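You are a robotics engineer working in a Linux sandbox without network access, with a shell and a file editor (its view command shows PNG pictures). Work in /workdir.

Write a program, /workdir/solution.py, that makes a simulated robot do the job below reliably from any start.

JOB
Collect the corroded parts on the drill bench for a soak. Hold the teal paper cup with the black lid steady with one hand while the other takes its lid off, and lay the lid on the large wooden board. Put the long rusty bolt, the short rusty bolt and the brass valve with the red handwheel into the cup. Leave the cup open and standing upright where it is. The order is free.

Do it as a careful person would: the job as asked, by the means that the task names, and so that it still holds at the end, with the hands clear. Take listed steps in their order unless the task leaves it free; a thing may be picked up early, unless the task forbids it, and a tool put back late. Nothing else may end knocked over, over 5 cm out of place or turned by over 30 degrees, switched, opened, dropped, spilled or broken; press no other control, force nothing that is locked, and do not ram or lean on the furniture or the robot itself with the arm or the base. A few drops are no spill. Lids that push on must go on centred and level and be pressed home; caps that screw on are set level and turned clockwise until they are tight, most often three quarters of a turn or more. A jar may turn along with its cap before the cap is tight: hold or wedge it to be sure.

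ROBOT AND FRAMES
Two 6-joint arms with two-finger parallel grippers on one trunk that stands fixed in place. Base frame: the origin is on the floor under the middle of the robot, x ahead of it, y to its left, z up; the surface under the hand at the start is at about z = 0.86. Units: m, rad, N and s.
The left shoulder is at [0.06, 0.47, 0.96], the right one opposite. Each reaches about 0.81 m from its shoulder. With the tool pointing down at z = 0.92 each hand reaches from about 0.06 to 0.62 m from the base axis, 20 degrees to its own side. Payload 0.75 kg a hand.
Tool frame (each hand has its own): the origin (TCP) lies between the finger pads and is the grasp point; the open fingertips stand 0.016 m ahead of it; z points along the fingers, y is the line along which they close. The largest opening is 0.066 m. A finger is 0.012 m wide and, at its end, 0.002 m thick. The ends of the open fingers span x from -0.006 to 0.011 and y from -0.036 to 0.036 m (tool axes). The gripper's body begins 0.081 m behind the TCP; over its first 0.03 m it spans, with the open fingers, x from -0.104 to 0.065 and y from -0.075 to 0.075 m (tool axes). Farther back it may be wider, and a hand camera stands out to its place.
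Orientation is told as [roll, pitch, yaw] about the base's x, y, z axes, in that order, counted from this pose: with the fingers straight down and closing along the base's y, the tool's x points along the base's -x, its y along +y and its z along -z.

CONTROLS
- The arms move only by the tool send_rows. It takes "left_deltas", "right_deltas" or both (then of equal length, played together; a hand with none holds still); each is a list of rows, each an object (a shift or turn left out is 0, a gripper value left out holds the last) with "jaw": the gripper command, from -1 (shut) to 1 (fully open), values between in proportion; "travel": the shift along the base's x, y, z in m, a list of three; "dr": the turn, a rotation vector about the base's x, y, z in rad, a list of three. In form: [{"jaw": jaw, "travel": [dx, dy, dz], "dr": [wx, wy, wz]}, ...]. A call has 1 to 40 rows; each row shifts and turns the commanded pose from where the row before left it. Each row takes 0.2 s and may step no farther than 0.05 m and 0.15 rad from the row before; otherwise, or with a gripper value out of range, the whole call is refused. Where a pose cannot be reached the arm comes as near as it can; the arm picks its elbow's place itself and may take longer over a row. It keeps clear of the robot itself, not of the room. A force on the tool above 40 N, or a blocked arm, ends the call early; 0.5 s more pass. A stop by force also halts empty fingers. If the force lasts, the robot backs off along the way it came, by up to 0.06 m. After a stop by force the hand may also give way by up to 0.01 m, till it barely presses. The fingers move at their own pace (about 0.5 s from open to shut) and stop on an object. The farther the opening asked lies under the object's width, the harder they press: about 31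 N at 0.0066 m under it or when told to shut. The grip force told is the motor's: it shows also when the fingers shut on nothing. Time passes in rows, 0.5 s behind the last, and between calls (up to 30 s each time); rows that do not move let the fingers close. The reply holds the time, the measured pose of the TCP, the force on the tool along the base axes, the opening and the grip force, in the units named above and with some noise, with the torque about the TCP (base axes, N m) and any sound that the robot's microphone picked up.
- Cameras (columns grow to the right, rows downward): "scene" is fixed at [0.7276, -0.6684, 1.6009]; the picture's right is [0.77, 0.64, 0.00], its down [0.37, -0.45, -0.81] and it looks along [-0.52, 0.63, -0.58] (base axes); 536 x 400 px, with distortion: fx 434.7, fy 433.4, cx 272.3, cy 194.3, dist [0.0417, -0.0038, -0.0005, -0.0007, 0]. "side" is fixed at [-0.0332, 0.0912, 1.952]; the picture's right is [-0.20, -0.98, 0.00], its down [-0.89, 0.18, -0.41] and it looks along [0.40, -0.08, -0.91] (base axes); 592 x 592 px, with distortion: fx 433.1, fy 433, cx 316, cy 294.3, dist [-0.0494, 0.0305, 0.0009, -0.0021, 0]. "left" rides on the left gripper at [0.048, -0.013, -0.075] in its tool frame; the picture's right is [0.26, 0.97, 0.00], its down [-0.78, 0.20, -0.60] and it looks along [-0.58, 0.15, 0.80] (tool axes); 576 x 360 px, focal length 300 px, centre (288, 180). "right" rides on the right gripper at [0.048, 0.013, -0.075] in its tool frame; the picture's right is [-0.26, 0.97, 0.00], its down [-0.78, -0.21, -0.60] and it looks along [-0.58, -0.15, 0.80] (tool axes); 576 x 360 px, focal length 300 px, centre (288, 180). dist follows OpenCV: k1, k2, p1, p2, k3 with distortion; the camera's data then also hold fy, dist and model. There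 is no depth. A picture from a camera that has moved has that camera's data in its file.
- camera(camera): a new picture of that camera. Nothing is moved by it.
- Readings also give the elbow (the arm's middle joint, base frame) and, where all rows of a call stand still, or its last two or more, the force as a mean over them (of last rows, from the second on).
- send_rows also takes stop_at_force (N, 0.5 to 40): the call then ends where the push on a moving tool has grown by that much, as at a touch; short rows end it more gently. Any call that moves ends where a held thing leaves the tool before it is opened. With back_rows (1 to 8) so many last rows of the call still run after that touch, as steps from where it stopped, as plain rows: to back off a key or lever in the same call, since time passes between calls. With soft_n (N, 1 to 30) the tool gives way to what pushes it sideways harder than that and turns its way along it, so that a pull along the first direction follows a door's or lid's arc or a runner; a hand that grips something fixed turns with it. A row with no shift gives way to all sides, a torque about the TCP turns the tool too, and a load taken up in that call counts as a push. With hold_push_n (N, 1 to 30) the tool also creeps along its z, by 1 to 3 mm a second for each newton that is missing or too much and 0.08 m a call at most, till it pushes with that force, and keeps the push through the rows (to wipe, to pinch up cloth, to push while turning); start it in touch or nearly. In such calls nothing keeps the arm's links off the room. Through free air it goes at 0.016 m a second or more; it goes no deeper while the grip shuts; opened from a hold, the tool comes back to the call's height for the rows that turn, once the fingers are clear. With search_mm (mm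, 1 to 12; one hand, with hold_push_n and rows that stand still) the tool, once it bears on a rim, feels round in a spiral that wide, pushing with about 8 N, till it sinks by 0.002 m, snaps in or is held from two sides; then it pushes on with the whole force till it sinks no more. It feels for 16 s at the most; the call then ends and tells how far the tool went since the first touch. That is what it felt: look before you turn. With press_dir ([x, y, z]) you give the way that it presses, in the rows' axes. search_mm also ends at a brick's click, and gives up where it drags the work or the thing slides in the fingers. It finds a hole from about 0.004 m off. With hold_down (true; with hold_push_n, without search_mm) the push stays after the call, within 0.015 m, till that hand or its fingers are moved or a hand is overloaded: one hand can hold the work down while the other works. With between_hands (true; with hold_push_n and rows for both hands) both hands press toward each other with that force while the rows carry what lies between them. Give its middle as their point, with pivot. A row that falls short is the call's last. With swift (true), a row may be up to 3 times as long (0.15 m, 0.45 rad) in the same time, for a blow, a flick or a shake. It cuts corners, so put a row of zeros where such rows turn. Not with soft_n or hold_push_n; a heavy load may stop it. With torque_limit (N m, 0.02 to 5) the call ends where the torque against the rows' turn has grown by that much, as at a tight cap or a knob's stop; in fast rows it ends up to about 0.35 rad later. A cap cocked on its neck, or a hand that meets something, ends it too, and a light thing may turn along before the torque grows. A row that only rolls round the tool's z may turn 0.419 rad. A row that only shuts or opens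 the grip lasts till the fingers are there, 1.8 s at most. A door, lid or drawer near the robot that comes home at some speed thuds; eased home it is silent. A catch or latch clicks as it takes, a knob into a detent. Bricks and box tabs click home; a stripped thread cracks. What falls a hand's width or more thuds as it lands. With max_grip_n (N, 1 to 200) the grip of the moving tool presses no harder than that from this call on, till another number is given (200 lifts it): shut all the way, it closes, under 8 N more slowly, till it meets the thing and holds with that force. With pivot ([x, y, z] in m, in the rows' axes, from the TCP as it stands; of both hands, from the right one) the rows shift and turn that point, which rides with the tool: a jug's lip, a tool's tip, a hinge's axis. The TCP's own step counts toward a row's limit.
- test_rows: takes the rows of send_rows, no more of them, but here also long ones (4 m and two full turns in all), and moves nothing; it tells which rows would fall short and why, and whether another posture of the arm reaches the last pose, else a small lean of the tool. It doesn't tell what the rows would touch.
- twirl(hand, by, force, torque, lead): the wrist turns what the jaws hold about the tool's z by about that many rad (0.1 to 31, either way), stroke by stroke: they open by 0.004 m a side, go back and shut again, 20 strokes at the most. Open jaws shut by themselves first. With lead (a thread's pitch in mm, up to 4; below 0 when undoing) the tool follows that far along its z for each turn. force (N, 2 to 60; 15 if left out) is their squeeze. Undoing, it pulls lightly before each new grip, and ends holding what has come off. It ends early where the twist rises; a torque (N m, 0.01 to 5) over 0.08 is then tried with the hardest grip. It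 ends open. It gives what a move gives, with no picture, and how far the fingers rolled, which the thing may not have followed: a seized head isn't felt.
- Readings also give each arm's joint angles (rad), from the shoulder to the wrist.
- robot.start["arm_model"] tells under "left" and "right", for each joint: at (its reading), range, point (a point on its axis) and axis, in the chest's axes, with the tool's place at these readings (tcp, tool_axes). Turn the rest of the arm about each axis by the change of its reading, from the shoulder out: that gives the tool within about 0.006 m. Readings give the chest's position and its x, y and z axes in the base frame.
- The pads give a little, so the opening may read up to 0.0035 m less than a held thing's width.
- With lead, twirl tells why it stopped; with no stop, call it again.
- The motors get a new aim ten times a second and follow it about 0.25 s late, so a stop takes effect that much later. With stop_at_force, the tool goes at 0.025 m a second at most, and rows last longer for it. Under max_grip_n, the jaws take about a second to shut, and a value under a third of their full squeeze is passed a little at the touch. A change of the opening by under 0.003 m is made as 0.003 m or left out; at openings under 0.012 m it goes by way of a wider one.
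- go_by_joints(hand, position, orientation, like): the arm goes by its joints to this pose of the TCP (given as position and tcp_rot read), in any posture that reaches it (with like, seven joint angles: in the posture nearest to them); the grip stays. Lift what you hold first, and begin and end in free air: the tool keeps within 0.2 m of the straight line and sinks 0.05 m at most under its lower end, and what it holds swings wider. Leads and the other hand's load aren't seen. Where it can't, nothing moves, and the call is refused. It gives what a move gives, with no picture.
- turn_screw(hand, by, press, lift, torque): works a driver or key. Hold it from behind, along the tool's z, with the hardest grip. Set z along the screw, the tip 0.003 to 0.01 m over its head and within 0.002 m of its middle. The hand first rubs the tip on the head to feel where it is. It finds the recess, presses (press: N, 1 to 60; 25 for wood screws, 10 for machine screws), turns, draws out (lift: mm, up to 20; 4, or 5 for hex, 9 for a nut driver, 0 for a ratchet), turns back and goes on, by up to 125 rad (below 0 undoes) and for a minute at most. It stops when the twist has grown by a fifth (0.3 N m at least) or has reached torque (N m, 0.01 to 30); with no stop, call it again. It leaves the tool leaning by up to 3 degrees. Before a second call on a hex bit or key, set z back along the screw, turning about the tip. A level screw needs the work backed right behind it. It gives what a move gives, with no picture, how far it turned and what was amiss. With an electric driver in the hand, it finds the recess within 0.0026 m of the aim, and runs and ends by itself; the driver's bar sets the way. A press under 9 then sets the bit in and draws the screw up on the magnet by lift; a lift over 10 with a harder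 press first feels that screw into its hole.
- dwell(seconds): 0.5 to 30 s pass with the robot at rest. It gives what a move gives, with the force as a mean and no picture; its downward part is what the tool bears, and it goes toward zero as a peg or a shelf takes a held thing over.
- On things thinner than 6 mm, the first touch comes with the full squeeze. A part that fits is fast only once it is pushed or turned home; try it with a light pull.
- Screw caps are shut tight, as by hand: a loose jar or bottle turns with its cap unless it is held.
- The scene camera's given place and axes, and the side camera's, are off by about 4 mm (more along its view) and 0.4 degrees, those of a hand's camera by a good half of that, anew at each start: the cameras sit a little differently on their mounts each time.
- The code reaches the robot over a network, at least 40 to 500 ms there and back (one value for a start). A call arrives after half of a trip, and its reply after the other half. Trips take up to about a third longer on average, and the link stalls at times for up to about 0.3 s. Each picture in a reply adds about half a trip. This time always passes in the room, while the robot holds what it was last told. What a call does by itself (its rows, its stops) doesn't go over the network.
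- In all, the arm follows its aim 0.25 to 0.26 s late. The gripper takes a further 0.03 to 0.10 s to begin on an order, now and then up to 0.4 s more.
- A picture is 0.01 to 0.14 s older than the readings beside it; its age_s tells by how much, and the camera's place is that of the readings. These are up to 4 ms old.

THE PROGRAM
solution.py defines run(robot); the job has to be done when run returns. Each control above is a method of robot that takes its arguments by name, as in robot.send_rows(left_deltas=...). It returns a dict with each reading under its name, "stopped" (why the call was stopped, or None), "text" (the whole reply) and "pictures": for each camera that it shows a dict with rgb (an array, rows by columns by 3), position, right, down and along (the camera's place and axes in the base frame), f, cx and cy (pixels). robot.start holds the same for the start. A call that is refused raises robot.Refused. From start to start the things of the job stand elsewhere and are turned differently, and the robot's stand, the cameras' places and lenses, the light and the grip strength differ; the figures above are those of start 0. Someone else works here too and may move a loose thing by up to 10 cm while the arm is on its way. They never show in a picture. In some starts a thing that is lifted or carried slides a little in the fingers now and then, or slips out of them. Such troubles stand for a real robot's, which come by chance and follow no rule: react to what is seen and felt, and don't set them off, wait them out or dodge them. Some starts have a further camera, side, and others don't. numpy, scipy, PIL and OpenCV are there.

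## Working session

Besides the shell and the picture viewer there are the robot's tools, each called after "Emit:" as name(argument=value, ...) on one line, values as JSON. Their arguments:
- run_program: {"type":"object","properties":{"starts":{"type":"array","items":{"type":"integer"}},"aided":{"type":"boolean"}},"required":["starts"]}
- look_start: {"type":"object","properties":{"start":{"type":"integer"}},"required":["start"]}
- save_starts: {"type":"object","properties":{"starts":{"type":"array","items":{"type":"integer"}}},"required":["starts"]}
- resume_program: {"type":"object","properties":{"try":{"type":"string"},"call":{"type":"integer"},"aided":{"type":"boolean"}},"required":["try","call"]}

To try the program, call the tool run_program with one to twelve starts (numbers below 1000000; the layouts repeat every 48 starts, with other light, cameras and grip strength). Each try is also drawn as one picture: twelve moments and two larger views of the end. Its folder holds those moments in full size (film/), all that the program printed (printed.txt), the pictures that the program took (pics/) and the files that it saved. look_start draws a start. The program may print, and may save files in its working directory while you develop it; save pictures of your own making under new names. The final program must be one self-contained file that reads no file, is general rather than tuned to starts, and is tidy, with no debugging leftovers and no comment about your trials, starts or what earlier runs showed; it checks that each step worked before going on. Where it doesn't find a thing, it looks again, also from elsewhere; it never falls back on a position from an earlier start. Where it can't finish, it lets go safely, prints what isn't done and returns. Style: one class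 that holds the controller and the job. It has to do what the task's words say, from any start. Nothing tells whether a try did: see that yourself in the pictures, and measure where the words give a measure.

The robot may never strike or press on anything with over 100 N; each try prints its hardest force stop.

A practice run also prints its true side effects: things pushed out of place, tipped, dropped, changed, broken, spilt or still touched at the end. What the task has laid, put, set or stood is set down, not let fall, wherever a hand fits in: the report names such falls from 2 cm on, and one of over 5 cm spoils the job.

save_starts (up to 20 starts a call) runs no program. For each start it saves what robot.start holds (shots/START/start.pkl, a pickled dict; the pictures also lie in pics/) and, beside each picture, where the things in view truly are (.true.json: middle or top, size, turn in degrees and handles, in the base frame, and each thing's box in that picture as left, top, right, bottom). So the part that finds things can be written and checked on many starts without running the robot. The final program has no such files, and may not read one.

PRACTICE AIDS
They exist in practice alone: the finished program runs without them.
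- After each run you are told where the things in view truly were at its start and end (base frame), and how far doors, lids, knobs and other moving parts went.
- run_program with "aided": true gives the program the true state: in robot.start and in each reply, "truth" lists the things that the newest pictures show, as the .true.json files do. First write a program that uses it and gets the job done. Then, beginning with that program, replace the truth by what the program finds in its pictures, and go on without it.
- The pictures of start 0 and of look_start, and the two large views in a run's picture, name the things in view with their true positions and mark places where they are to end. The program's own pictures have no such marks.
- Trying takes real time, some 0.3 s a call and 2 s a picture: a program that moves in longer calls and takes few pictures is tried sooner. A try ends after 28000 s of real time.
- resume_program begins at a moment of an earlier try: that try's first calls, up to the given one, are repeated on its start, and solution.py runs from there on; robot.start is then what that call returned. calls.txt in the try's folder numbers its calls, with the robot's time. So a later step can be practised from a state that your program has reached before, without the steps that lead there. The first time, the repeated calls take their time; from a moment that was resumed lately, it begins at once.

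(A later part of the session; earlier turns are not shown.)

```bash
cd /workdir && cat src/e_job.py
```

```text
    # --------------------------------------------------------------------------------- the cup

    def cup_grip(self, heading, back=0.0, up=0.0, place=None):
        """The left hand's pose about the cup's foot, the only place narrow enough for the fingers."""
        foot = np.r_[self.cup[:2] if place is None else place, CUP_GRIP_HEIGHT + up]
        return foot - level(heading) * (CUP_LEAD + back), tool_axes(heading, 0.47)

    def see_cup(self, hand):
        """Sights the cup from where the hand is, else from elsewhere; tells whether it stood as thought."""
        before, view = self.cup, self.look(hand)
        if self.sight_cup(view):
            return norm(self.cup[:2] - before[:2]) < 0.015
        rough, share = fit_cup_outline(view, before, [0.03, 0.03, 0.003, 0.01, 0.01])
        if share > 0.6 and norm(rough[:2] - before[:2]) < 0.005:
            return True
        self.find_cup([self.look(camera) for camera in self.cameras])
        self.calibrate(hand, 1)
        return False

    def look_into_cup(self):
        return self.look_at(on_cup(self.cup, 0, CUP_RIM / 2, 0), 0.24, plumb=True)

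    def cup_is_open(self):
        view = self.look_into_cup()
        return view is not None and np.mean((view.cold & (view.light < -0.25))[through_mouth(view, self.cup)[0]]) < 0.25

    def cup_stays(self, hand):
        """Looks by the fixed cameras whether the cup has been moved, and if so sights it with a free hand."""
        views = [self.look(camera) for camera in self.cameras]
        fits = [fit_cup_outline(view, self.cup, [0.04, 0.04, 0.002, 0.005, 0.005]) for view in views]
        moved = [norm(cup[:2] - self.cup[:2]) > 0.025 for cup, share in fits if share > 0.5]
        if not (moved and all(moved)):
            return True
        self.find_cup(views)
        self.calibrate(hand, 1)
        self.rest(hand)
        return False

    def hold_cup(self):
        """Grips the cup so that the fingers close along the line on which the right hand will push."""
        for _ in range(0 if self.cup_held else 6):
            self.open("left")
            outward = heading_of(self.cup[:3] - SHOULDER["left"])
            best = self.cup_heading or heading_of(self.cup[:3] - SHOULDER["right"]) - np.pi / 2
            options = [SimpleNamespace(heading=heading, cost=0.3 * abs(heading - outward) + abs(heading - best),
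                                       poses=[self.cup_grip(heading, *at) for at in ((0.09, 0.05), (0.06, 0.004), (0, 0))])
                       for heading in outward + np.arange(-0.9, 1.3, 0.1)]
            grip = self.begin("left", self.plan("left", options, self.world("left", ("cup", "bench")), 0.004))
            if grip is None:
                self.rest("right")
                continue
            for back, up, within in ((0.06, 0.004, 0.003), (0.03, 0, 0.0012), (-0.002, 0, 0.002)):
                if not self.see_cup("left"):
                    break
                self.glide("left", *self.cup_grip(grip.heading, back, up), step=0.005, within=within)
            else:
                self.cup_held = True
                if self.grip_cup():
                    break
        return self.cup_held

    def grip_cup(self):
        """Shuts the left hand on the cup, which centres it between the fingers, and holds it down."""
        if self.close("left", CUP_GRIP) < 0.045 or not self.holds("left"):
            self.release_cup()
            return False
        self.seat_cup()
        place, axes = self.pose("left")
        self.state[CUP_STATE] = [*(place + CUP_LEAD * level(heading_of(axes[:, 2])))[:2], CUP_FOOT, 0, 0]
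        self.doubt_cup(0.003, 0.02)
        return True

    def level_left(self, height):
        """Brings the left hand straight up or down to a height."""
        self.glide("left", np.r_[self.pose("left")[0][:2], height], step=0.003, within=0.0018)

    def seat_cup(self):
        """Lowers the left hand till the cup bears lightly on the bench."""
        self.level_left(np.clip(self.pose("left")[0][2] - 0.0025, CUP_GRIP_HEIGHT - 0.005, CUP_GRIP_HEIGHT))

    def regrip_cup(self):
        """Lets the cup settle on its foot and takes it again."""
        self.seat_cup()
        self.open("left")
        self.level_left(CUP_GRIP_HEIGHT - 0.001)
        return self.grip_cup()

    def release_cup(self):
        """Lets go of the cup and backs away low, where it is narrowest, till it is seen to stay behind."""
        if not self.cup_held:
            return
        self.open("left")
        self.cup_held, self.cup_heading = False, heading_of(self.pose("left")[1][:, 2])
        back = -level(self.cup_heading)
        for low in (0.004, 0.007, 0.01):
            if self.pose("left")[0][2] > CUP_GRIP_HEIGHT - low:
                self.level_left(CUP_GRIP_HEIGHT - low)
            self.shift("left", 0.02 * back, 0.005)
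            self.doubt_cup(0.01, 0.03)
            self.sight_cup(self.look("left"))
            if (self.pose("left")[0] - self.cup[:3]) @ back > CUP_LEAD + 0.01:
                break
        self.shift("left", 0.04 * back + 0.004 * UP, 0.005)
        self.shift("left", 0.02 * back + 0.05 * UP)

    def move_cup(self, places):
        """Slides the held cup to the best of these places, or lifts it over what lies in the way."""
        heading, options = heading_of(self.pose("left")[1][:, 2]), []
        for place, lift, by in product(places, (0.002, 0.07), np.arange(-0.9, 0.91, 0.3)):
            crowded = sum(max(0.14 - norm(part.place - place), 0) for part in self.parts.values())
            poses = [self.cup_grip(heading, 0, lift), self.cup_grip(heading + by, 0, lift, place),
                     self.cup_grip(heading + by, 0, 0, place), self.cup_grip(heading + by, 0.05, 0.004, place)]
            cost = 5 * norm(place - self.cup[:2]) + 10 * (lift + crowded) + 2 * abs(self.cup_turn + by)
            options.append(SimpleNamespace(by=by, poses=poses, cost=cost))
        world = self.world("left", ("bench",))
        world.load, world.cup = in_tool(cup_balls(self.cup), *self.pose("left")), self.cup - [0, 0, 1, 0, 0]
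        plans = self.plan("left", options, world, 0.0, from_here=True)
        if not plans:
            return False
        self.cup_turn += plans[0].by
        arrived = all(self.glide("left", *pose, step=0.005, within=0.002) for pose in plans[0].poses[:3])
        return self.regrip_cup() and arrived

    def work_places(self):
        """Other places for the cup that both hands reach."""
        grid = MAP[::5, ::5, :2][self.wood[::5, ::5] < -0.06]
        reach, way = norm(grid - SHOULDER["right"][:2]), norm(grid - self.cup[:2])
        return grid[(reach > 0.64) & (reach < 0.715) & (grid[:, 0] > self.edge + 0.06) & (way > 0.02) & (way < 0.35)]

    def bring_cup_in_reach(self):
        """Moves the cup toward the right hand if that can't work over it where it stands."""
        if norm(self.cup[:2] - SHOULDER["right"][:2]) < 0.725 and self.lid_plans():
            return True
        return self.move_cup(self.work_places()) and self.calibrate("right", 2)

    # --------------------------------------------------------------------------------- the lid

    def by_lid(self, way, radius, up, aside=0.0):
        """The open right hand's pose with its lower fingertip at a radius and a height from the rim's middle."""
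        axes = cup_axes(self.cup) @ tool_axes(way.heading, LID_DIP, way.roll)
        tip = on_cup(self.cup, way.heading + np.pi, CUP_RIM + up, radius) + aside * axes[:, 0]
        return tip - TIP * axes[:, 2] + WIDE / 2 * axes[:, 1] * np.sign(axes[2, 1]), axes

    def lid_plans(self):
        """Ways to come at the lid's near edge, square to the line along which the left hand holds."""
        outward = heading_of(self.cup[:3] - SHOULDER["right"])
        holding = self.pose("left")[1][:, 2]
        options = [SimpleNamespace(heading=heading, roll=roll, cost=0.5 * abs(heading - outward) + abs(level(heading) @ holding))
                   for heading in outward + np.arange(-0.6, 0.61, 0.1) for roll in (np.pi / 2, -np.pi / 2)]
        for way in options:
            way.poses = [self.by_lid(way, 0.1, -0.009, 0.025), self.by_lid(way, 0.042, -0.007),
                         self.by_lid(way, 0.025, -0.004), self.by_lid(way, 0.05, 0.035)]
        return self.plan("right", options, self.world("right", ("cup", "lid"), WIDE))

    def face_lid(self, plans):
        """Brings the open right hand before the lid's edge; returns its way, or None."""
        self.open("right")
        way = self.begin("right", plans)
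        return way if way and self.see_cup("right") else None

    def prise_lid(self, plans, press):
        """Raises the lid's edge on the lower fingertip, by closing the grip, and slides that finger under it."""
        way = self.face_lid(plans)
        if way is None:
            return False
        self.glide("right", *self.by_lid(way, 0.057, -0.009), step=0.01, within=0.0015)
        self.glide("right", *self.by_lid(way, 0.0437 - press, -0.006), step=0.004, within=0.0012)
        for opening in np.arange(0.058, 0.02, -0.004):
            self.open("right", opening)
            if self.lid_loose:
                self.open("right", max(opening - 0.008, 0.024))
                break
        for by, up in ((0.005, 0.002), (0.007, 0.001), (0.016, 0.002)):
            if self.lid_loose:
                self.shift("right", by * level(way.heading) + up * UP, 0.002)
        if not self.lid_loose:
            self.glide("right", *self.by_lid(way, 0.09, -0.009), step=0.01)
        return self.lid_loose

    def draw_lid(self, end, heading):
        """Presses lightly on the middle of the loose lid and draws it to a place at its height."""
        tips = [self.lid + 0.04 * UP, self.lid + 0.021 * UP, *np.linspace(self.lid, end, 7) + 0.015 * UP, end + 0.075 * UP]
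        options = []
        for by, dip, roll in product((0, -0.3, 0.3), (0.4, 0.7), (np.pi / 2, -np.pi / 2)):
            axes = tool_axes(heading + by, dip, roll)
            options.append(SimpleNamespace(cost=abs(by) + 2 * dip, poses=[(tip - TIP * axes[:, 2], axes) for tip in tips]))
        self.close("right", 10)
        plan = self.begin("right", self.plan("right", options, self.world("right", ("cup", "lid", "bench")), 0.004))
        for i, pose in enumerate(plan.poses if plan else ()):
            self.glide("right", *pose, step=0.004, within=0.002 if i < 2 else None)
        self.open("right")

    def reach_under_lid(self, plans):
        """Brings a lid that lies loose on the rim to jut over its near side, and gets the lower finger under it."""
        rim = on_cup(self.cup, 0, CUP_RIM, 0)
        end, self.lid = rim - LID_JUT * level(plans[0].heading), None
        for _ in range(4):
            view = self.lid_loose and self.look_at(rim, 0.26)
            lid = find_lid(view, rim) if view else None
            if lid is None or norm(lid - rim) > 0.05:
                continue
            self.lid = lid
            if norm(lid - end) < 0.008:
                way = self.face_lid(plans)
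                return way and all(self.glide("right", *self.by_lid(way, radius, -0.009), step=0.006, within=0.002)
                                   for radius in (0.085, 0.05))
            self.draw_lid(end, plans[0].heading)
        return False

    def take_lid(self, press):
        """Gets the lower finger under the lid's edge and lifts the lid off in the grip."""
        plans = self.lid_plans()
        if not (plans and (self.reach_under_lid(plans) if self.lid_loose else self.prise_lid(plans, press))):
            return False
        self.close("right", 10)
        self.shift("right", 0.04 * UP - 0.01 * level(plans[0].heading), 0.005)
        if not self.holds_lid():
            self.shift("right", 0.03 * UP)
            self.open("right")
            self.lid = on_cup(self.cup, 0, CUP_RIM, 0)
            return False
        self.load["right"] = lid_balls(LID_LEAD * UP, np.eye(3)[:, [0, 2, 1]])
        self.lid, self.cup_height = None, CUP_RIM
        return True

    def holds_lid(self):
        return self.holds("right") and 0.011 < self.opening("right") < 0.022

    def lay_plans(self, room, height):
        """Ways to lay the lid at a height, well inside a region of the map."""
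        options, upper = [], np.sign(self.pose("right")[1][2, 1])
        cells = np.argwhere(room[::3, ::3] > LID_RADIUS + 0.012) * 3
        for cell, by, dip in product(cells[::1 + len(cells) // 40], np.arange(-0.9, 0.91, 0.3), (0.45, 0.55, 0.7)):
            spot = np.r_[MAP[tuple(cell)][:2], height]
            heading = heading_of(spot - SHOULDER["right"]) + by
            axes = max((tool_axes(heading, dip, roll) for roll in (np.pi / 2, -np.pi / 2)), key=lambda a: upper * a[2, 1])
            edge = spot + (LID_RADIUS + 0.005) * level(heading) + 0.003 * UP
            place = edge - (LID_LEAD + LID_RADIUS) * axes[:, 2] + 0.008 * upper * axes[:, 1]
            back = place - 0.035 * level(heading) + 0.004 * UP
            options.append(SimpleNamespace(
                spot=spot, cost=0.3 * abs(by) + 3 * dip + norm(spot - SHOULDER["right"]) - 20 * room[tuple(cell)],
                poses=[(place + 0.06 * UP, axes), (place, axes), (back, axes), (back + 0.06 * UP, axes)]))
        return self.plan("right", options, self.world("right", ("bench", "load"), WIDE), 0.004)

    def lay_lid(self, height):
        """Sets the lid's far edge down and lowers its near edge on the opening finger."""
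        plan = self.begin("right", self.lay_plans(self.board if height == BOARD_TOP else self.bare_bench(), height))
        if plan is None or not (self.board_stays() and self.holds_lid()):
            return False
        self.glide("right", plan.poses[1][0] + 0.012 * UP, plan.poses[1][1], step=0.01, within=0.002)
        self.glide("right", *plan.poses[1], step=0.004)
        for opening in (0.025, 0.04, 0.055, WIDE):
            self.open("right", opening)
        self.load["right"], self.lid = None, plan.spot
        for pose in plan.poses[2:]:
            self.glide("right", *pose, step=0.005)
        return True

    def lid_on_board(self):
        """Looks for the laid lid and draws it in if it juts over the board's edge; tells whether it lies on it."""
        spot, inside = self.lid, 0.0
        for _ in range(0 if spot is None else 4):
            view = self.look_at(self.lid)
            lid = view and find_lid(view, self.lid)
            if lid is not None:
                self.lid, inside = lid, map_value(self.board, lid)
                if not 0 < inside < LID_RADIUS:
                    break
                self.draw_lid(spot, heading_of(lid - SHOULDER["right"]))
        return inside > LID_RADIUS / 2

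    def open_cup(self):
        """Takes the lid off the held cup and lays it down; tells whether the cup is open."""
        if not self.hold_cup():
            return False
        self.cup_home = self.cup[:2]
        for press in (0, 0.001, 0.002, 0.001, 0.003, 0.002, 0.004, 0.005):
            if (self.lid_loose or self.bring_cup_in_reach()) and self.take_lid(press):
                return self.free_from_lid()
            if self.lid_loose and self.lid is None and self.cup_is_open():
                self.cup_height = CUP_RIM
                return True
            if not (self.lid_loose or self.regrip_cup() or self.hold_cup()):
                break
        return False

    def free_from_lid(self):
        """Lays a held lid on the board, or else on the bench; tells whether the hand is free of it."""
        for height in 4 * [BOARD_TOP] + 2 * [TABLE]:
            if self.holds_lid():
                self.lay_lid(height)
        if not self.holds_lid():
            self.load["right"] = None
        return self.load["right"] is None

    def bare_bench(self):
        """How far each cell of the map lies inside the free part of the bench."""
        things = [self.cup[:2]] + [part.place for part in self.parts.values()]
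        return np.min([-self.wood, 0.2 - np.abs(MAP[..., 0] - self.edge - 0.22), 0.3 - np.abs(MAP[..., 1] + 0.15)]
                      + [norm(MAP[..., :2] - place) - 0.06 for place in things], axis=0)

    # ------------------------------------------------------------------------------- the parts

    def part_grip(self, part, grip, back=0.0):
        """The pose that grips a part near one end, the fingers tilted toward its other end."""
        shape, end = PARTS[part.name], level(part.heading + grip.end)
        axes = turn(grip.lean * end) @ tool_axes(part.heading + grip.end + np.pi, np.pi / 2 - grip.tilt, grip.roll)
        point = part_pose(part)[0] + shape.grip * end
        fingers = np.vstack([finger_points(grip.wide, side) for side in (1, -1)]) @ axes.T
        depth = min((point[2] - part.support + fingers[:, 2].min()) / -axes[2, 2], -0.003)
        inward = unit(([self.edge + 0.2, 0.2 * SIDE[grip.hand], 0] - point) * [1, 1, 0])
        return point + (depth - back) * axes[:, 2] + 0.4 * max(back - 0.03, 0) * inward, axes

    def hold_of(self, part, grip):
        """A gripped part's origin and axes in the tool frame."""
        (place, axes), (origin, own_axes) = self.part_grip(part, grip), part_pose(part)
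        return (origin - place) @ axes, axes.T @ own_axes

    def pick_plans(self, hand, part):
        """The best grips of a part that also suit for the cup; a bolt goes head first, lest it hang on a finger."""
        options, is_bolt = [], part.name != "valve"
        for end, roll, tilt, lean in product((0, np.pi), (0, np.pi), (0, 0.25, 0.5, 0.75), (0, -0.17, 0.17, -0.35, 0.35)):
            if is_bolt or tilt > 0:
                grip = SimpleNamespace(hand=hand, name=part.name, end=end, roll=roll, tilt=tilt, lean=lean,
                                       wide=PARTS[part.name].wide - 0.03 * abs(lean))
                tried = sum((hand, part.name, end) == (old.hand, old.name, old.end) and abs(tilt - old.tilt) < 0.2
                            for old in self.missed)
                grip.cost = 0.8 * (is_bolt and end == 0) + abs(tilt - 0.3) + 4 * abs(lean) + 0.1 * roll + 0.5 * tried
                grip.poses = [self.part_grip(part, grip, back) for back in (0.09, 0.03, 0)]
                grip.hold = self.hold_of(part, grip)
                options.append(grip)
        plans = self.plan(hand, options, self.world(hand, ("bench", part.name), PARTS[part.name].wide), 0.004, 12)
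        return list(islice((plan for plan in plans if self.drop_plans(plan, 1)), 4))

    def drop_plans(self, grip, keep=4):
        """Ways to lower a held part, upright and free end first, as far into the cup as the fingers get.

        The valve goes down the middle to the bottom, and the bolts into the gaps on either side of its stem.
        """
        load, down = placed_balls(grip.name, *grip.hold), -np.cos(grip.end) * grip.hold[1][:, 0]
        mouth, spot = on_cup(self.cup, 0, CUP_RIM, 0), about_z(self.wheel) @ PARTS[grip.name].spot
        outward, opening = heading_of(mouth - SHOULDER[grip.hand]), PARTS[grip.name].wide
        fingers = np.vstack([np.linspace(points[:-4], points[4:], 6).reshape(-1, 3)
                             for points in (finger_points(opening, 1), finger_points(opening, -1))])
        options = []
        for by, slant in product(np.arange(-1.2, 1.21, 0.2), (0, 0.1, -0.1, 0.2, -0.2)):
            axes = tool_axes(outward + by, np.arcsin(down[2]) + slant, np.pi * (down[0] < 0))
            balls = load[:, :3] @ axes.T
            middle, radius = least_circle(balls, load[:, 3])
            aside = spot * min((0.033 - radius) / (norm(spot) + 1e-9), 1) - middle
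            ends = fingers @ axes.T + aside
            low = (0.008 - ends[norm(ends[:, :2]) > 0.035, 2]).max()
            place = mouth + aside + low * UP
            above = place + (0.02 - low - (balls[:, 2] - load[:, 3]).min()) * UP
            away = place + 0.003 * UP - 0.04 * axes[:, 2]
            if radius < 0.039:
                options.append(SimpleNamespace(cost=0.5 * abs(by) + 6 * abs(slant) + 100 * max(radius - 0.033, 0),
                                               poses=[(above, axes), (place, axes), (away, axes)]))
        return self.plan(grip.hand, options, self.world(grip.hand, ("cup", "load"), opening), 0.004, keep)

    def pick(self, hand, name):
        """Takes a part from the bench; returns its grip, or None if it has moved or isn't held."""
        planned = self.parts[name]
        self.grip = grip = self.begin(hand, self.pick_plans(hand, planned))
        if grip is None:
            return None
        self.open(hand, grip.wide)
        for back, step in ((0.03, 0.01), (0, 0.004)):
            self.notice(self.look(hand))
            part = self.parts.get(name)
            stays = part and norm(part.place - planned.place) < 0.012 and np.cos(part.heading - planned.heading) > 0.97
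            if not (stays and self.glide(hand, *self.part_grip(part, grip, back), step=step, within=0.0015)):
                self.missed += [grip] * bool(stays)
                self.glide(hand, *grip.poses[0])
                return None
        narrowest, widest = PARTS[name].held
        self.close(hand, 8)
        gripped = narrowest < self.close(hand) < widest
        if not (gripped and self.holds(hand)):
            self.missed.append(grip)
            self.open(hand, grip.wide)
        grip.poses = [self.part_grip(part, grip, back) for back in (0.09, 0.03, 0)]
        for pose in grip.poses[1::-1]:
            self.glide(hand, *pose, step=0.008)
        del self.parts[name]
        if not (gripped and self.holds(hand)):
            return None
        grip.hold = self.hold_of(part, grip)
        self.load[hand] = placed_balls(name, *grip.hold)
        return grip

    def hold_stays(self, grip):
        """Looks how the held part sits in the fingers; tells whether that is much as it was thought."""
        before, (place, axes) = self.load[grip.hand], self.pose(grip.hand)
        grip.hold = fit_hold(self.look(grip.hand), grip.name, grip.hold, place, axes)
        self.load[grip.hand] = placed_balls(grip.name, *grip.hold)
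        moved = (self.load[grip.hand] - before)[:, :3] @ axes.T
        return norm(moved * [1, 1, 0.3]).max() < (0.004 if grip.name == "valve" else 0.008)

    def put_in_cup(self, grip):
        """Lowers the held part into the cup and lets go of it there; tells whether it did."""
        hand = grip.hand
        for _ in range(5):
            plan = self.begin(hand, self.drop_plans(grip))
            if plan is None:
                break
            above, inside, away = plan.poses
            self.glide(hand, *above, step=0.01, within=0.002)
            if not self.holds(hand):
                break
            if not (self.hold_stays(grip) and (self.cup_held or self.cup_stays(OTHER[hand]))):
                continue
            self.glide(hand, *inside, step=0.006, within=0.004)
            if self.is_at(hand, inside[0], 0.01) and self.holds(hand):
                self.open(hand, PARTS[grip.name].wide)
                if grip.name == "valve":
                    self.wheel = heading_of(inside[1] @ grip.hold[1][:, 2])
                self.glide(hand, *away, step=0.006)
                return True
            self.glide(hand, *above, step=0.01)
        return False

    def free_from_part(self):
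        """Sets a part that is still held down where it was taken; tells whether the hand is free of it."""
        grip = self.grip
        if grip is None:
            return True
        hand = grip.hand
        if self.holds(hand) and (self.swing(hand, grip.first) or self.rest(hand) and self.swing(hand, grip.first)):
            for pose in grip.poses:
                self.glide(hand, *pose, step=0.008, within=0.003)
            if self.is_at(hand, grip.poses[-1][0], 0.02):
                self.open(hand, grip.wide)
            self.glide(hand, *grip.poses[0])
        if not self.holds(hand):
            self.grip = self.load[hand] = None
            self.open(hand)
        return self.grip is None

    def lies_in_cup(self, name):
        """Looks down into the cup, by either hand if need be, for a part beside those that are in it already."""
        bolts = sum(other != "valve" and (other == name or other not in self.wanted) for other in PARTS)
        for _ in range(4):
            view = self.look_into_cup()
            valves_seen, bolts_seen = count_in_cup(view, self.cup) if view else (0, 0)
            if valves_seen if name == "valve" else bolts_seen >= bolts:
                return True
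            self.release_cup()
            self.rest("right")
        return False

    def hand_for(self, part):
        """The hand to take a part: the right while the left steadies the cup, else either.

        If neither can, the cup is moved out of the way and the part has to be looked at again.
        """
        if self.pick_plans("right", part):
            return "right"
        self.release_cup()
        for hand in ("right", "left"):
            self.rest(OTHER[hand])
            if self.pick_plans(hand, part):
                self.calibrate(hand, 1)
                return hand
        if norm(part.place - self.cup[:2]) < 0.13 and self.hold_cup():
            self.move_cup(self.work_places())
        part.near = False
        return None

    def collect(self, name):
        """Finds a part and puts it into the cup; tells whether it is seen there."""
        place = None
        for _ in range(6):
            if not (name in self.parts and self.parts[name].near or self.survey([name], place)):
                return self.lies_in_cup(name)
            place, hand = self.parts[name].place, self.hand_for(self.parts[name])
            put = hand and self.pick(hand, name) and self.put_in_cup(self.grip)
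            if not self.free_from_part():
                break
            if put and self.lies_in_cup(name):
                return True
        return False

    def fill_cup(self):
        """Collects the parts in turn; each that fails gets another turn after the others."""
        self.regrip_cup()
        self.calibrate("right", 1)
        for name in 2 * list(PARTS):
            if name in self.wanted and self.free_from_part() and self.attempt(self.collect, name):
                self.wanted.remove(name)

    # --------------------------------------------------------------------------------- the job

    def prepare(self):
        """Finds the cup and the drill, calibrates both arms and surveys the bench."""
        views = [self.look(camera, self.reading["pictures"][camera]) for camera in self.cameras + list(SIDE)]
        for swing in (0, 0.5, 0.9, None):
            self.find_drill()
            if self.find_cup(views):
                break
            if swing is None:
                return False
            for hand in SIDE:
                self.swing(hand, REST - [swing * SIDE[hand], 0, 0, 0, 0, 0])
            views = [self.look(camera) for camera in self.cameras + list(SIDE)]
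        for hand in SIDE:
            self.find_drill()
            if not self.calibrate(hand, 4):
                return False
            self.calibrate_camera(hand)
            self.rest("left")
        self.find_drill()
        for view in views[:len(self.cameras)]:
            self.notice(view)
        self.survey(self.wanted)
        return self.find_board()

    def leave_cup(self):
        """Stands the cup back if it had to be moved and clears the hands; tells whether it stands as it stood."""
        self.rest("right")
        for _ in range(0 if self.cup_home is None else 2):
            if norm(self.cup[:2] - self.cup_home) > 0.015 and self.hold_cup():
                self.move_cup([self.cup_home])
            self.release_cup()
        seen = self.cup_home is not None and (self.sight_cup(self.look("left")) or self.calibrate("left", 1))
        self.rest("left")
        return seen and norm(self.cup[3:]) < 0.1 and norm(self.cup[:2] - self.cup_home) < 0.03

    def attempt(self, step, *arguments):
        """Runs a step; an error ends that step alone, so that the hands still let go safely."""
        try:
            return step(*arguments)
        except Exception as error:
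            print(f"{step.__name__} was cut short: {error!r}")
            return False

    def work(self):
        is_open = self.attempt(self.prepare) and self.attempt(self.open_cup)
        lid_laid = is_open and self.attempt(self.lid_on_board)
        if is_open:
            self.attempt(self.fill_cup)
        hands_free = self.attempt(self.free_from_part) and self.attempt(self.free_from_lid)
        steps = {"opening the cup": is_open, "laying the lid on the board": lid_laid,
                 **{f"putting the {name} into the cup": name not in self.wanted for name in PARTS},
                 "leaving the cup upright in its place": self.attempt(self.leave_cup), "freeing the hands": hands_free}
        undone = [step for step, done in steps.items() if not done]
        print("Not done, or not seen to be: " + "; ".join(undone) if undone else "The job is done.")
```

```bash
cd /workdir && cat src/d_controller.py
```

```text
class SoakJob:
    """The controller of both arms, and the job."""

    def __init__(self, robot):
        self.robot = robot
        self.reading = robot.start
        self.cameras = [name for name in robot.start["pictures"] if name not in SIDE]
        self.state = np.zeros(29)
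        self.doubt = np.diag(np.square(2 * ARM_DOUBT + [0.03, 0.03, 0.0005, 0.001, 0.001]))
        self.aim = {hand: self.read_joints(hand) for hand in SIDE}
        self.load = {hand: None for hand in SIDE}
        self.colours = {}
        self.views = []
        self.drill = None                       # the least and the greatest place that it may have
        self.edge = 0.0                         # the x of the bench's front edge
        self.wood_votes = np.zeros(MAP.shape[:2])
        self.wood = self.wood_votes - 1         # how far each cell of the map lies inside the wood
        self.board = None                       # the same for the board alone
        self.parts = {}                         # those that have been found on the bench
        self.traces = []                        # places where there may be more
        self.wanted = list(PARTS)               # those that aren't in the cup yet
        self.grip = None                        # that of the part that a hand is busy with
        self.missed = []                        # the grips that have failed
        self.wheel = 0.0                        # the heading of the valve's wheel in the cup
        self.cup_height = CUP_RIM + LID_HEIGHT
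        self.cup_home = None
        self.cup_turn = 0.0                     # by how much the cup has been turned since
        self.cup_heading = None                 # that of the left hand when it let go of the cup
        self.cup_held = False
        self.lid_loose = False
        self.lid = None                         # where it lies, once it has been laid down

    # ---------------------------------------------------------------------------- the estimate

    @property
    def cup(self):
        return self.state[CUP_STATE].copy()

    def errors(self, hand):
        return self.state[ARM_STATE[hand]]

    def read_joints(self, hand, place=None):
        """The joint readings, steadied by the more exact reading of the TCP's place."""
        q = np.delete(self.reading[f"{hand}_joint angles"], 2) * joint_signs(hand)
        jacobian = slope(lambda angles: forward(hand, angles)[0], q)
        miss = self.reading[f"{hand}_position"] - forward(hand, q)[0]
        return q + jacobian.T @ np.linalg.solve(jacobian @ jacobian.T + 0.01 * np.eye(3), miss)

    def joints(self, hand):
        return self.read_joints(hand) + self.errors(hand)[:6]

    def pose(self, hand):
        return forward(hand, self.joints(hand))[:2]

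    def opening(self, hand):
        return self.reading[f"{hand}_opening"]

    def holds(self, hand):
        return self.opening(hand) > 0.003 and self.reading[f"{hand}_grasp_force"] > 3

    def is_at(self, hand, place, within):
        return norm(self.pose(hand)[0] - place) < within

    def balls(self, hand):
        return arm_balls(hand, self.joints(hand), self.opening(hand), self.load[hand])

    def learn(self, expected, measured, noise, gate=30.0):
        """An iterated Kalman update; a measurement that contradicts the estimate is turned down."""
        state = self.state
        for _ in range(3):
            jacobian = slope(expected, state)
            miss = measured - expected(state) + jacobian @ (state - self.state)
            weight = np.linalg.inv(jacobian @ self.doubt @ jacobian.T + noise)
            gain = self.doubt @ jacobian.T @ weight
            state = self.state + gain @ miss
        if miss @ weight @ miss > gate:
            return False
        self.state, self.doubt = state, self.doubt - gain @ jacobian @ self.doubt
        self.doubt = (self.doubt + self.doubt.T) / 2
        return True

    def doubt_cup(self, shift=0.1, lean=0.0):
        self.doubt[CUP_STATE, CUP_STATE] += np.diag(np.square([shift, shift, 0.03 * lean, lean, lean]))

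    # --------------------------------------------------------------------------------- looking

    def look(self, camera, picture=None):
        view = make_view(picture or self.call("camera", camera=camera)["pictures"][camera])
        if camera in SIDE:
            seat, seat_axes = camera_mount(camera)
            axes, q = view.axes @ seat_axes.T, self.read_joints(camera)
            exact = [p for p in inverse(camera, view.place - axes @ seat, axes) if np.abs(p - q).max() < 0.02]
            view.hand, view.read_q, view.opening = camera, exact[0] if exact else q, self.opening(camera)
            self.place_view(view)
            place, axes = self.pose(camera)
            for side in (1, -1):
                paint_hull(view.hidden, project(view, place + finger_points(view.opening, side) @ axes.T))
        for hand in SIDE:
            if hand != camera:
                paint_arm(view, self.balls(hand))
        view.hidden = grown(view.hidden, 5).astype(np.uint8)
        view.squash = self.cup_held * CUP_SQUASH * unit(self.pose("left")[1][:, 1] * [1, 1, 0])
        colours = bench_colours(view)
        unclipped = colours[colours.max(1) < 250]
        if len(unclipped) > 400 or camera not in self.colours and len(unclipped) > 20:
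            self.colours.setdefault(camera, []).append(np.median(unclipped, 0))
        bench = np.median(self.colours.get(camera, [BENCH_COLOUR]), 0)
        balance(view, bench * (np.median(colours[:, 1]) / bench[1] if len(colours) > 100 else 1))
        self.views.append(view)
        return view

    def place_view(self, view):
        if view.hand:
            view.place, view.axes = camera_pose(view.hand, view.read_q, self.errors(view.hand))

    def sight_cup(self, view):
        """Learns from a hand camera's view of the cup; tells whether it shows the cup at all."""
        def expected(state):
            place, axes = camera_pose(view.hand, view.read_q, state[ARM_STATE[view.hand]])
            change, cup = view.axes @ axes.T, state[CUP_STATE]
            axis = change @ cup_axes(cup)[:, 2]
            return np.r_[view.place + change @ (cup[:3] - place), axis[:2] / axis[2]]

        outlines = (fit_cup_outline(view, guess, [0.03, 0.03, 0.03, 0.08, 0.08])[0]
                    for guess in [self.cup] + cup_guesses(view))
        for rough in chain(outlines, [self.cup] * self.cup_held):
            fit = rough is not None and fit_cup_dots(view, rough)
            if not fit:
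                continue
            noise = fit[1] + np.diag(np.square([0.0006] * 3 + [0.002] * 2))
            for shift, lean in ((0, 0), (0.1, 0), (0, 0.1)):
                self.doubt_cup(shift, lean)
                if self.learn(expected, fit[0], noise):
                    self.place_view(view)
                    return True
        return False

    def viewpoints(self, hand, target, headings, dips, rolls, distance, low=False):
        """Free arm postures whose camera sees the target between the fingertips, or low in its picture."""
        seat, seat_axes = camera_mount(hand)
        sight = unit(seat_axes @ ([0.1 * -SIDE[hand], 0.25, 1] if low else [0.04 * -SIDE[hand], -0.12, 1]))
        world, outward = self.world(hand), heading_of(target - SHOULDER[hand])
        found = []
        for heading, dip, roll in product(headings, dips, rolls):
            axes = tool_axes(outward + heading, dip, roll) @ about_y(np.arctan2(-sight[0], sight[2]))
            found += inverse(hand, target - axes @ (seat + distance * sight), axes)
        return [q for q in found if q[2] > 0.75 and abs(q[4]) > 0.2 and self.clearance(hand, q, world) > 0.03]

    # ---------------------------------------------------------------------------- keeping clear

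    def world(self, hand, without=(), opening=None):
        """What this hand has to keep clear of; 'without' names what it is meant to touch."""
        other = self.balls(OTHER[hand])
        other[:, 3] = np.maximum(other[:, 3], 0.01)
        balls = [other] + [part_balls(part) for name, part in self.parts.items() if name not in without]
        if self.lid is not None and "lid" not in without:
            balls.append(lid_balls(self.lid + 0.008 * UP, np.eye(3)))
        boxes = [ROOM, DRILL + self.drill] + ([] if "bench" in without else [CLUTTER])
        return SimpleNamespace(boxes=np.vstack(boxes), balls=np.vstack(balls), opening=opening or self.opening(hand),
                               load=None if "load" in without else self.load[hand], without=without, cup=self.cup)

    def clearance(self, hand, q, world):
        balls = arm_balls(hand, q, world.opening, world.load)
        body = np.vstack([balls[32:32 + len(GRIPPER)], balls[-11:]])
        over_bench, by_cup = (body if name in world.without else balls for name in ("bench", "cup"))
        aside, above = -map_value(self.wood, balls), balls[:, 2] - BOARD_TOP
        to_wood = np.hypot(np.maximum(aside, 0), np.maximum(above, 0)) + np.minimum(np.maximum(aside, above), 0)
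        gaps = [(over_bench[:, 2] - over_bench[:, 3]).min() - TABLE, (to_wood - balls[:, 3]).min(),
                gap_to_boxes(np.delete(balls, [-4, -3], 0), world.boxes),
                gap_to_balls(balls, world.balls), gap_to_cup(by_cup, world.cup, self.cup_height)]
        if gap_to_balls(balls[:-11], balls[-11:-5]) < 0 or gap_to_balls(balls[:-11], balls[-4:-2]) < 0:
            gaps.append(-0.01)
        return min(gaps)

    def route(self, hand, goal):
        """Postures that lead to the goal by straight joint moves through free air, or None."""
        start, world = self.joints(hand), self.world(hand)
        ends = [(forward(hand, q)[0], self.clearance(hand, q, world)) for q in (start, goal)]
        known = {}

        def free(first, last):
            key = first.tobytes() + last.tobytes()
            if key not in known:
                known[key] = all(
                    self.clearance(hand, q, world) > min(0.03, *(
                        gap - 0.004 + 0.15 * norm(forward(hand, q)[0] - place) for place, gap in ends))
                    for q in np.linspace(first, last, 2 + int(norm((last - first) * JOINT_SWEEP) / 0.02)))
            return known[key]

        def near(q):
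            lifts = [q + [swing, back, bend, 0, 0, 0] for swing, back, bend in
                     product((0, -0.3, 0.3), (-0.15, -0.35, -0.6), (-0.25, 0, 0.3))]
            return [q] + [p for p in lifts if np.all((p > JOINT_LOW) & (p < JOINT_HIGH))
                          and self.clearance(hand, p, world) > 0.03]

        if free(start, goal):
            return [goal]
        routes = [[start, out, back, goal] for out, back in product(near(start), near(goal))]
        for way in sorted(routes, key=lambda way: norm(np.diff(way, axis=0) * JOINT_SWEEP).sum()):
            if free(way[0], way[1]) and free(way[2], way[3]) and free(way[1], way[2]):
                return [q for before, q in zip(way, way[1:]) if q is not before]
        return None

    def plan(self, hand, options, world, margin=0.008, keep=4, from_here=False):
        """The best options, each a cost and poses to pass on straight lines, that the arm can follow."""
        start, plans = self.joints(hand), []
        rated = [(option.cost + 0.3 * norm((q - start) * JOINT_SWEEP), q, option)
                 for option in options for q in ([start] if from_here else inverse(hand, *option.poses[0]))]
        for cost, first, option in sorted(rated, key=lambda entry: entry[0]):
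            if len(plans) >= keep and cost > sorted(plan.cost for plan in plans)[keep - 1]:
                break
            path = [first]
            for pose in option.poses[0 if from_here else 1:]:
                line = straight(hand, path[-1], *pose)
                if line is None:
                    break
                path += line
            else:
                elbow, wrist = np.abs(path).min(0)[[2, 4]]
                gap = min(self.clearance(hand, q, world) for q in path) if wrist > 0.12 else 0
                if gap > margin:
                    cost += 20 * max(0.025 - gap, 0) + 5 * max(0.35 - wrist, 0) + 4 * max(BENT - elbow, 0)
                    plans.append(SimpleNamespace(**{**vars(option), "cost": cost, "first": first}))
        return sorted(plans, key=lambda plan: plan.cost)[:keep]

    def begin(self, hand, plans):
        """Brings the arm to the first pose of the best plan that it can get to."""
        return next((plan for plan in plans if self.swing(hand, plan.first)), None)

    # ---------------------------------------------------------------------------------- moving

    def call(self, control, **arguments):
        reply = getattr(self.robot, control)(**arguments)
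        self.reading = {**self.reading, **reply}
        for sound in re.findall(r"heard:.*", reply["text"]):
            for word in re.findall(r"pop|snap", sound):
                self.lid_loose = word == "pop"
        return reply

    def lead(self, hand, lead, before, q):
        """The motors' lead on the joints that takes up their play for the step to q."""
        down, up = joint_play(hand, q)
        return np.where(q - before > 4e-4, np.maximum(lead, up), np.where(q - before < -4e-4, np.minimum(lead, down), lead))

    def swing(self, hand, goal):
        """Goes to a posture through free air and comes to rest; tells whether it got there."""
        way = self.route(hand, goal)
        if way is None:
            return False
        for stop in way:
            start = self.joints(hand)
            legs = 1 + int(norm((stop - start) * JOINT_SWEEP) / 0.3)
            if not all(self.go_by_joints(hand, q) for q in np.linspace(start, stop, legs + 1)[1:]):
                return False
        self.call("dwell", seconds=0.5)
        return np.abs(self.joints(hand) - goal).max() < 0.15

    def go_by_joints(self, hand, q):
        """One straight move of the joints; by rows if the arm is stretched or the robot finds no way."""
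        start, (down, up) = self.joints(hand), joint_play(hand, q)
        aim = q - self.errors(hand)[:6] + self.lead(hand, (down + up) / 2, start, q)
        place, axes, _ = forward(hand, aim)
        if min(start[2], q[2]) > BENT:
            with suppress(self.robot.Refused):
                reply = self.call("go_by_joints", hand=hand, position=place.tolist(),
                                  orientation=Rotation.from_matrix(axes @ TOOL_DOWN).as_euler("xyz").tolist(),
                                  like=np.insert(aim * joint_signs(hand), 2, 0).tolist())
                self.aim[hand] = self.read_joints(hand) if reply["stopped"] else aim
                return not reply["stopped"]
        steps = np.abs(q - start) / [0.05, 0.04, 0.05, 0.1, 0.1, 0.12]
        return self.follow(hand, np.linspace(start, q, 2 + int(steps.max()))[1:])

    def rest(self, hand):
        return np.abs(self.joints(hand) - REST).max() < 0.15 or self.swing(hand, REST)

    def follow(self, hand, path, **options):
        """Moves along a joint path by rows; tells whether it ran to its end."""
        before, offsets = self.joints(hand), self.errors(hand)[:6]
        down, up = joint_play(hand, before)
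        aim, rows = self.aim[hand], []
        lead = np.clip(aim + offsets - before, 1.5 * down - 0.02, 1.5 * up + 0.02)
        for q in path:
            lead = self.lead(hand, lead, before, q)
            (start, start_axes, _), (place, axes, _) = forward(hand, aim), forward(hand, q - offsets + lead)
            twist = turn_between(start_axes, axes)
            count = 1 + int(max(norm(place - start) / 0.045, norm(twist) / 0.14))
            rows += count * [{"travel": ((place - start) / count).tolist(), "dr": (twist / count).tolist()}]
            before, aim = q, q - offsets + lead
        self.aim[hand] = aim
        return self.send(hand, rows + [{}], **options)

    def send(self, hand, rows, **options):
        for first in range(0, len(rows), 40):
            if self.call("send_rows", **{f"{hand}_deltas": rows[first:first + 40]}, **options)["stopped"]:
                self.aim[hand] = self.read_joints(hand)
                return False
        return True

    def glide(self, hand, place, axes=None, step=0.02, within=None):
        """Goes on a straight line to a pose, correcting till it is 'within' that of its place."""
        axes = self.pose(hand)[1] if axes is None else axes
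        for _ in range(4):
            path = straight(hand, self.joints(hand), place, axes, step, 1.2)
            if path is None or not self.follow(hand, path):
                return False
            if within is None or norm(self.pose(hand)[0] - place) < within:
                break
        return True

    def shift(self, hand, by, step=0.02):
        return self.glide(hand, self.pose(hand)[0] + by, step=step)

    def open(self, hand, opening=WIDE):
        self.send(hand, [{"jaw": min(2 * opening / WIDE - 1, 1)}, {}, {}], max_grip_n=200)

    def close(self, hand, force=200):
        """Shuts the fingers with at most this force and tells the opening."""
        any(self.send(hand, [{"jaw": -1}] + 4 * [{}], max_grip_n=force) for _ in range(2))
        for _ in range(6):
            before = self.opening(hand)
            self.send(hand, [{}])
            if abs(self.opening(hand) - before) < 0.0004:
                break
        return self.opening(hand)

    # ----------------------------------------------------------------------------- calibration

    def find_cup(self, views):
        """Sets the cup roughly from any view that shows it."""
        fits = [fit_cup_outline(view, guess, [0.04, 0.04, 0.002, 0.005, 0.005]) + (view,)
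                for view in views for guess in cup_guesses(view)]
        fits = [(share + 0.3 * (view is views[0]), cup) for cup, share, view in fits if share > 0.15]
        if fits:
            self.state[CUP_STATE] = [*max(fits, key=lambda fit: fit[0])[1][:2], CUP_FOOT, 0, 0]
            self.doubt_cup()
        return bool(fits)

    def calibrate(self, hand, count):
        """Looks at the cup from the postures that tell most about the arm's joint offsets."""
        def worth(q):
            def expected(state):
                place, axes = camera_pose(hand, q - self.errors(hand)[:6], state[ARM_STATE[hand]])
                cup = state[CUP_STATE]
                return np.r_[(cup[:3] - place) @ axes / 0.001, cup_axes(cup)[:, 2] @ axes / 0.003]
            jacobian = slope(expected, self.state)
            gain = np.linalg.slogdet(np.eye(6) + jacobian @ self.doubt @ jacobian.T)[1]
            return gain - 2.5 * norm((q - self.joints(hand)) * JOINT_SWEEP)

        sightings, been = 0, []
        for _ in range(2 * count + 2):
            options = []
            for distance in (0.24, 0.32, 0.4):
                if len(options) < 5:
                    options += [q for q in self.viewpoints(hand, self.cup[:3] + 0.085 * UP, (-0.7, -0.35, 0, 0.35, 0.7),
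                                                           (0.25, 0.5, 0.75), (-1.5, -0.75, 0, 0.75, 1.5), distance)
                                if all(norm(q - p) > 0.7 for p in been)]
            for q in sorted(options, key=worth, reverse=True)[:8]:
                if self.swing(hand, q):
                    break
            been.append(self.joints(hand))
            sightings += self.sight_cup(self.look(hand))
            if sightings == count:
                return True
        return False

    def calibrate_camera(self, hand):
        """Learns how the camera sits on its mount from where it sees the open fingers."""
        shifts = np.array([finger_edge_shifts(view) for view in self.views
                           if view.hand == hand and view.opening > WIDE - 0.001])
        for column, row in zip(shifts.T, finger_edge_slopes(hand)):
            seen = column[np.isfinite(column)]
            if len(seen) and np.sum(np.abs(seen - np.median(seen)) < 0.5) >= 2:
                self.learn(lambda state: row[None] @ state[ARM_STATE[hand]][6:], np.median(seen), np.eye(1), gate=16)

    # ------------------------------------------------------------------------ finding the things

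    def past_cup(self, view):
        """A copy of a view, placed by the newest estimate, in which the cup counts as hidden."""
        view = SimpleNamespace(**{**vars(view), "hidden": view.hidden.copy(), "edge": self.edge})
        self.place_view(view)
        outline = on_cup(self.cup, np.arange(12)[:, None] * np.pi / 6, np.array([0, self.cup_height]),
                         np.array([CUP_RADIUS, LID_RADIUS]) + 0.008)
        paint_hull(view.hidden, project(view, outline))
        return view

    def find_drill(self):
        evidence = sum(drill_evidence(self.past_cup(view)) for view in self.views if view.hand != "right")
        places = DRILL_PLACES[evidence > evidence.max() - 0.001]
        self.drill, self.edge = np.r_[places.min(0), places.max(0)], places[:, 0].mean() - DRILL_BACK

    def notice(self, view):
        """Brings the wood's map and the parts' places up to date with a view."""
        view = self.past_cup(view)
        evidence = wood_evidence(view) * (1 if view.hand else 0.6)
        self.wood_votes = np.where(evidence != 0, 0.35 * self.wood_votes + evidence, self.wood_votes)
        wood = opened(closed(self.wood_votes > 0, 0.012), 0.044)
        wood |= self.board is not None and self.board > 0
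        self.wood = np.minimum(distances(wood), 1) - np.minimum(distances(~wood), 1)
        for name, part in list(self.parts.items()):
            if view.hand and part.near and in_picture(view, part_pose(part)[0]):
                fit = fit_part(view, [part])
                if fit.found > 0.3 and fit.missed < 0.3 * fit.found:
                    self.parts[name] = fit
                elif fit.missed > max(0.25, fit.found):
                    del self.parts[name]
        names = [name for name in self.wanted if name not in self.parts or view.hand and not self.parts[name].near]
        for name, fit in find_parts(view, names, self.wood).items():
            if all(gap_to_balls(part_balls(fit), part_balls(part)) > -0.006
                   for other, part in self.parts.items() if other != name and part.near):
                self.parts[name] = fit
        self.traces = find_traces(view, set(names) - set(self.parts), self.wood) + self.traces

    def look_at(self, place, distance=0.32, plumb=False):
        """A view down on a place (on the bench, if no height is given) by a free hand, from a new side."""
        target, options = np.r_[place, TABLE][:3], []
        dips, weight = ((1.25, 1.4, 1.55), 6) if plumb else ((0.9, 1.1, 1.4), 0.7)
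        for hand in ("right",) if self.cup_held else SIDE:
            for q in self.viewpoints(hand, target, (-0.6, 0, 0.6), dips, (-2.4, -1.5, 0, 1.5, 2.4), distance, plumb):
                eye = camera_pose(hand, q - self.errors(hand)[:6], self.errors(hand))[0]
                sight = np.c_[np.linspace(eye, target, 12), np.full(12, 0.04)]
                behind_cup = gap_to_cup(sight, self.cup, CUP_RIM) < 0
                stale = any(norm(view.place - eye) < 0.05 for view in self.views[-8:])
                options.append((norm((q - self.joints(hand)) * JOINT_SWEEP) + behind_cup + stale + 0.4 * (hand == "left")
                                + weight * norm((eye - target)[:2]) / distance, hand, q))
        for _, hand, q in sorted(options, key=lambda option: option[0])[:6]:
            if self.swing(hand, q):
                view = self.look(hand)
                self.notice(view)
                if hand == "left":
                    self.rest("left")
                return view
        return None

    def survey(self, names, near=None):
        """Looks about till these parts have been seen from close by; tells whether they all were."""
        self.traces = []
        for camera in self.cameras:
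            self.notice(self.look(camera))
        spots, visited = ([] if near is None else [near]) + list(SEARCH_SPOTS + [self.edge, 0]), []
        while spots and not all(name in self.parts and self.parts[name].near for name in names):
            rough = [part for part in self.parts.values() if part.name in names and not part.near]
            known = visited + [part.place for part in self.parts.values()]
            traces = [place for place in self.traces if all(norm(place - other) > 0.06 for other in known)]
            visited.append(rough[0].place if rough else traces[0] if traces else spots.pop(0))
            self.look_at(visited[-1])
            if rough and self.parts[rough[0].name] is rough[0]:
                spots.insert(0, self.parts.pop(rough[0].name).place)
            spots = spots[:30 - len(visited)]
        return all(name in self.parts for name in names)

    def find_board(self):
        """Looks about for the board, and at it from close by."""
        for spot in [None, *(SEARCH_SPOTS[::-1] + [self.edge, 0])]:
            if spot is not None:
                self.look_at(spot, 0.36)
            if self.wood.max() > 0.045:
                self.look_at(MAP[self.wood > self.wood.max() - 0.01].mean(0), 0.36)
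                self.board = fit_board(self.wood_votes)
                if self.board is not None:
                    self.wood = np.maximum(self.wood, self.board)
                    return True
        return False

    def board_stays(self):
        """Looks whether the board still lies where it did, and fits it anew if not."""
        for camera in self.cameras + ["right"]:
            self.notice(self.look(camera))
        board = fit_board(self.wood_votes)
        if board is None or np.abs(board - self.board)[self.board > 0].max() < 0.025:
            return True
        self.board = board
        return False
```

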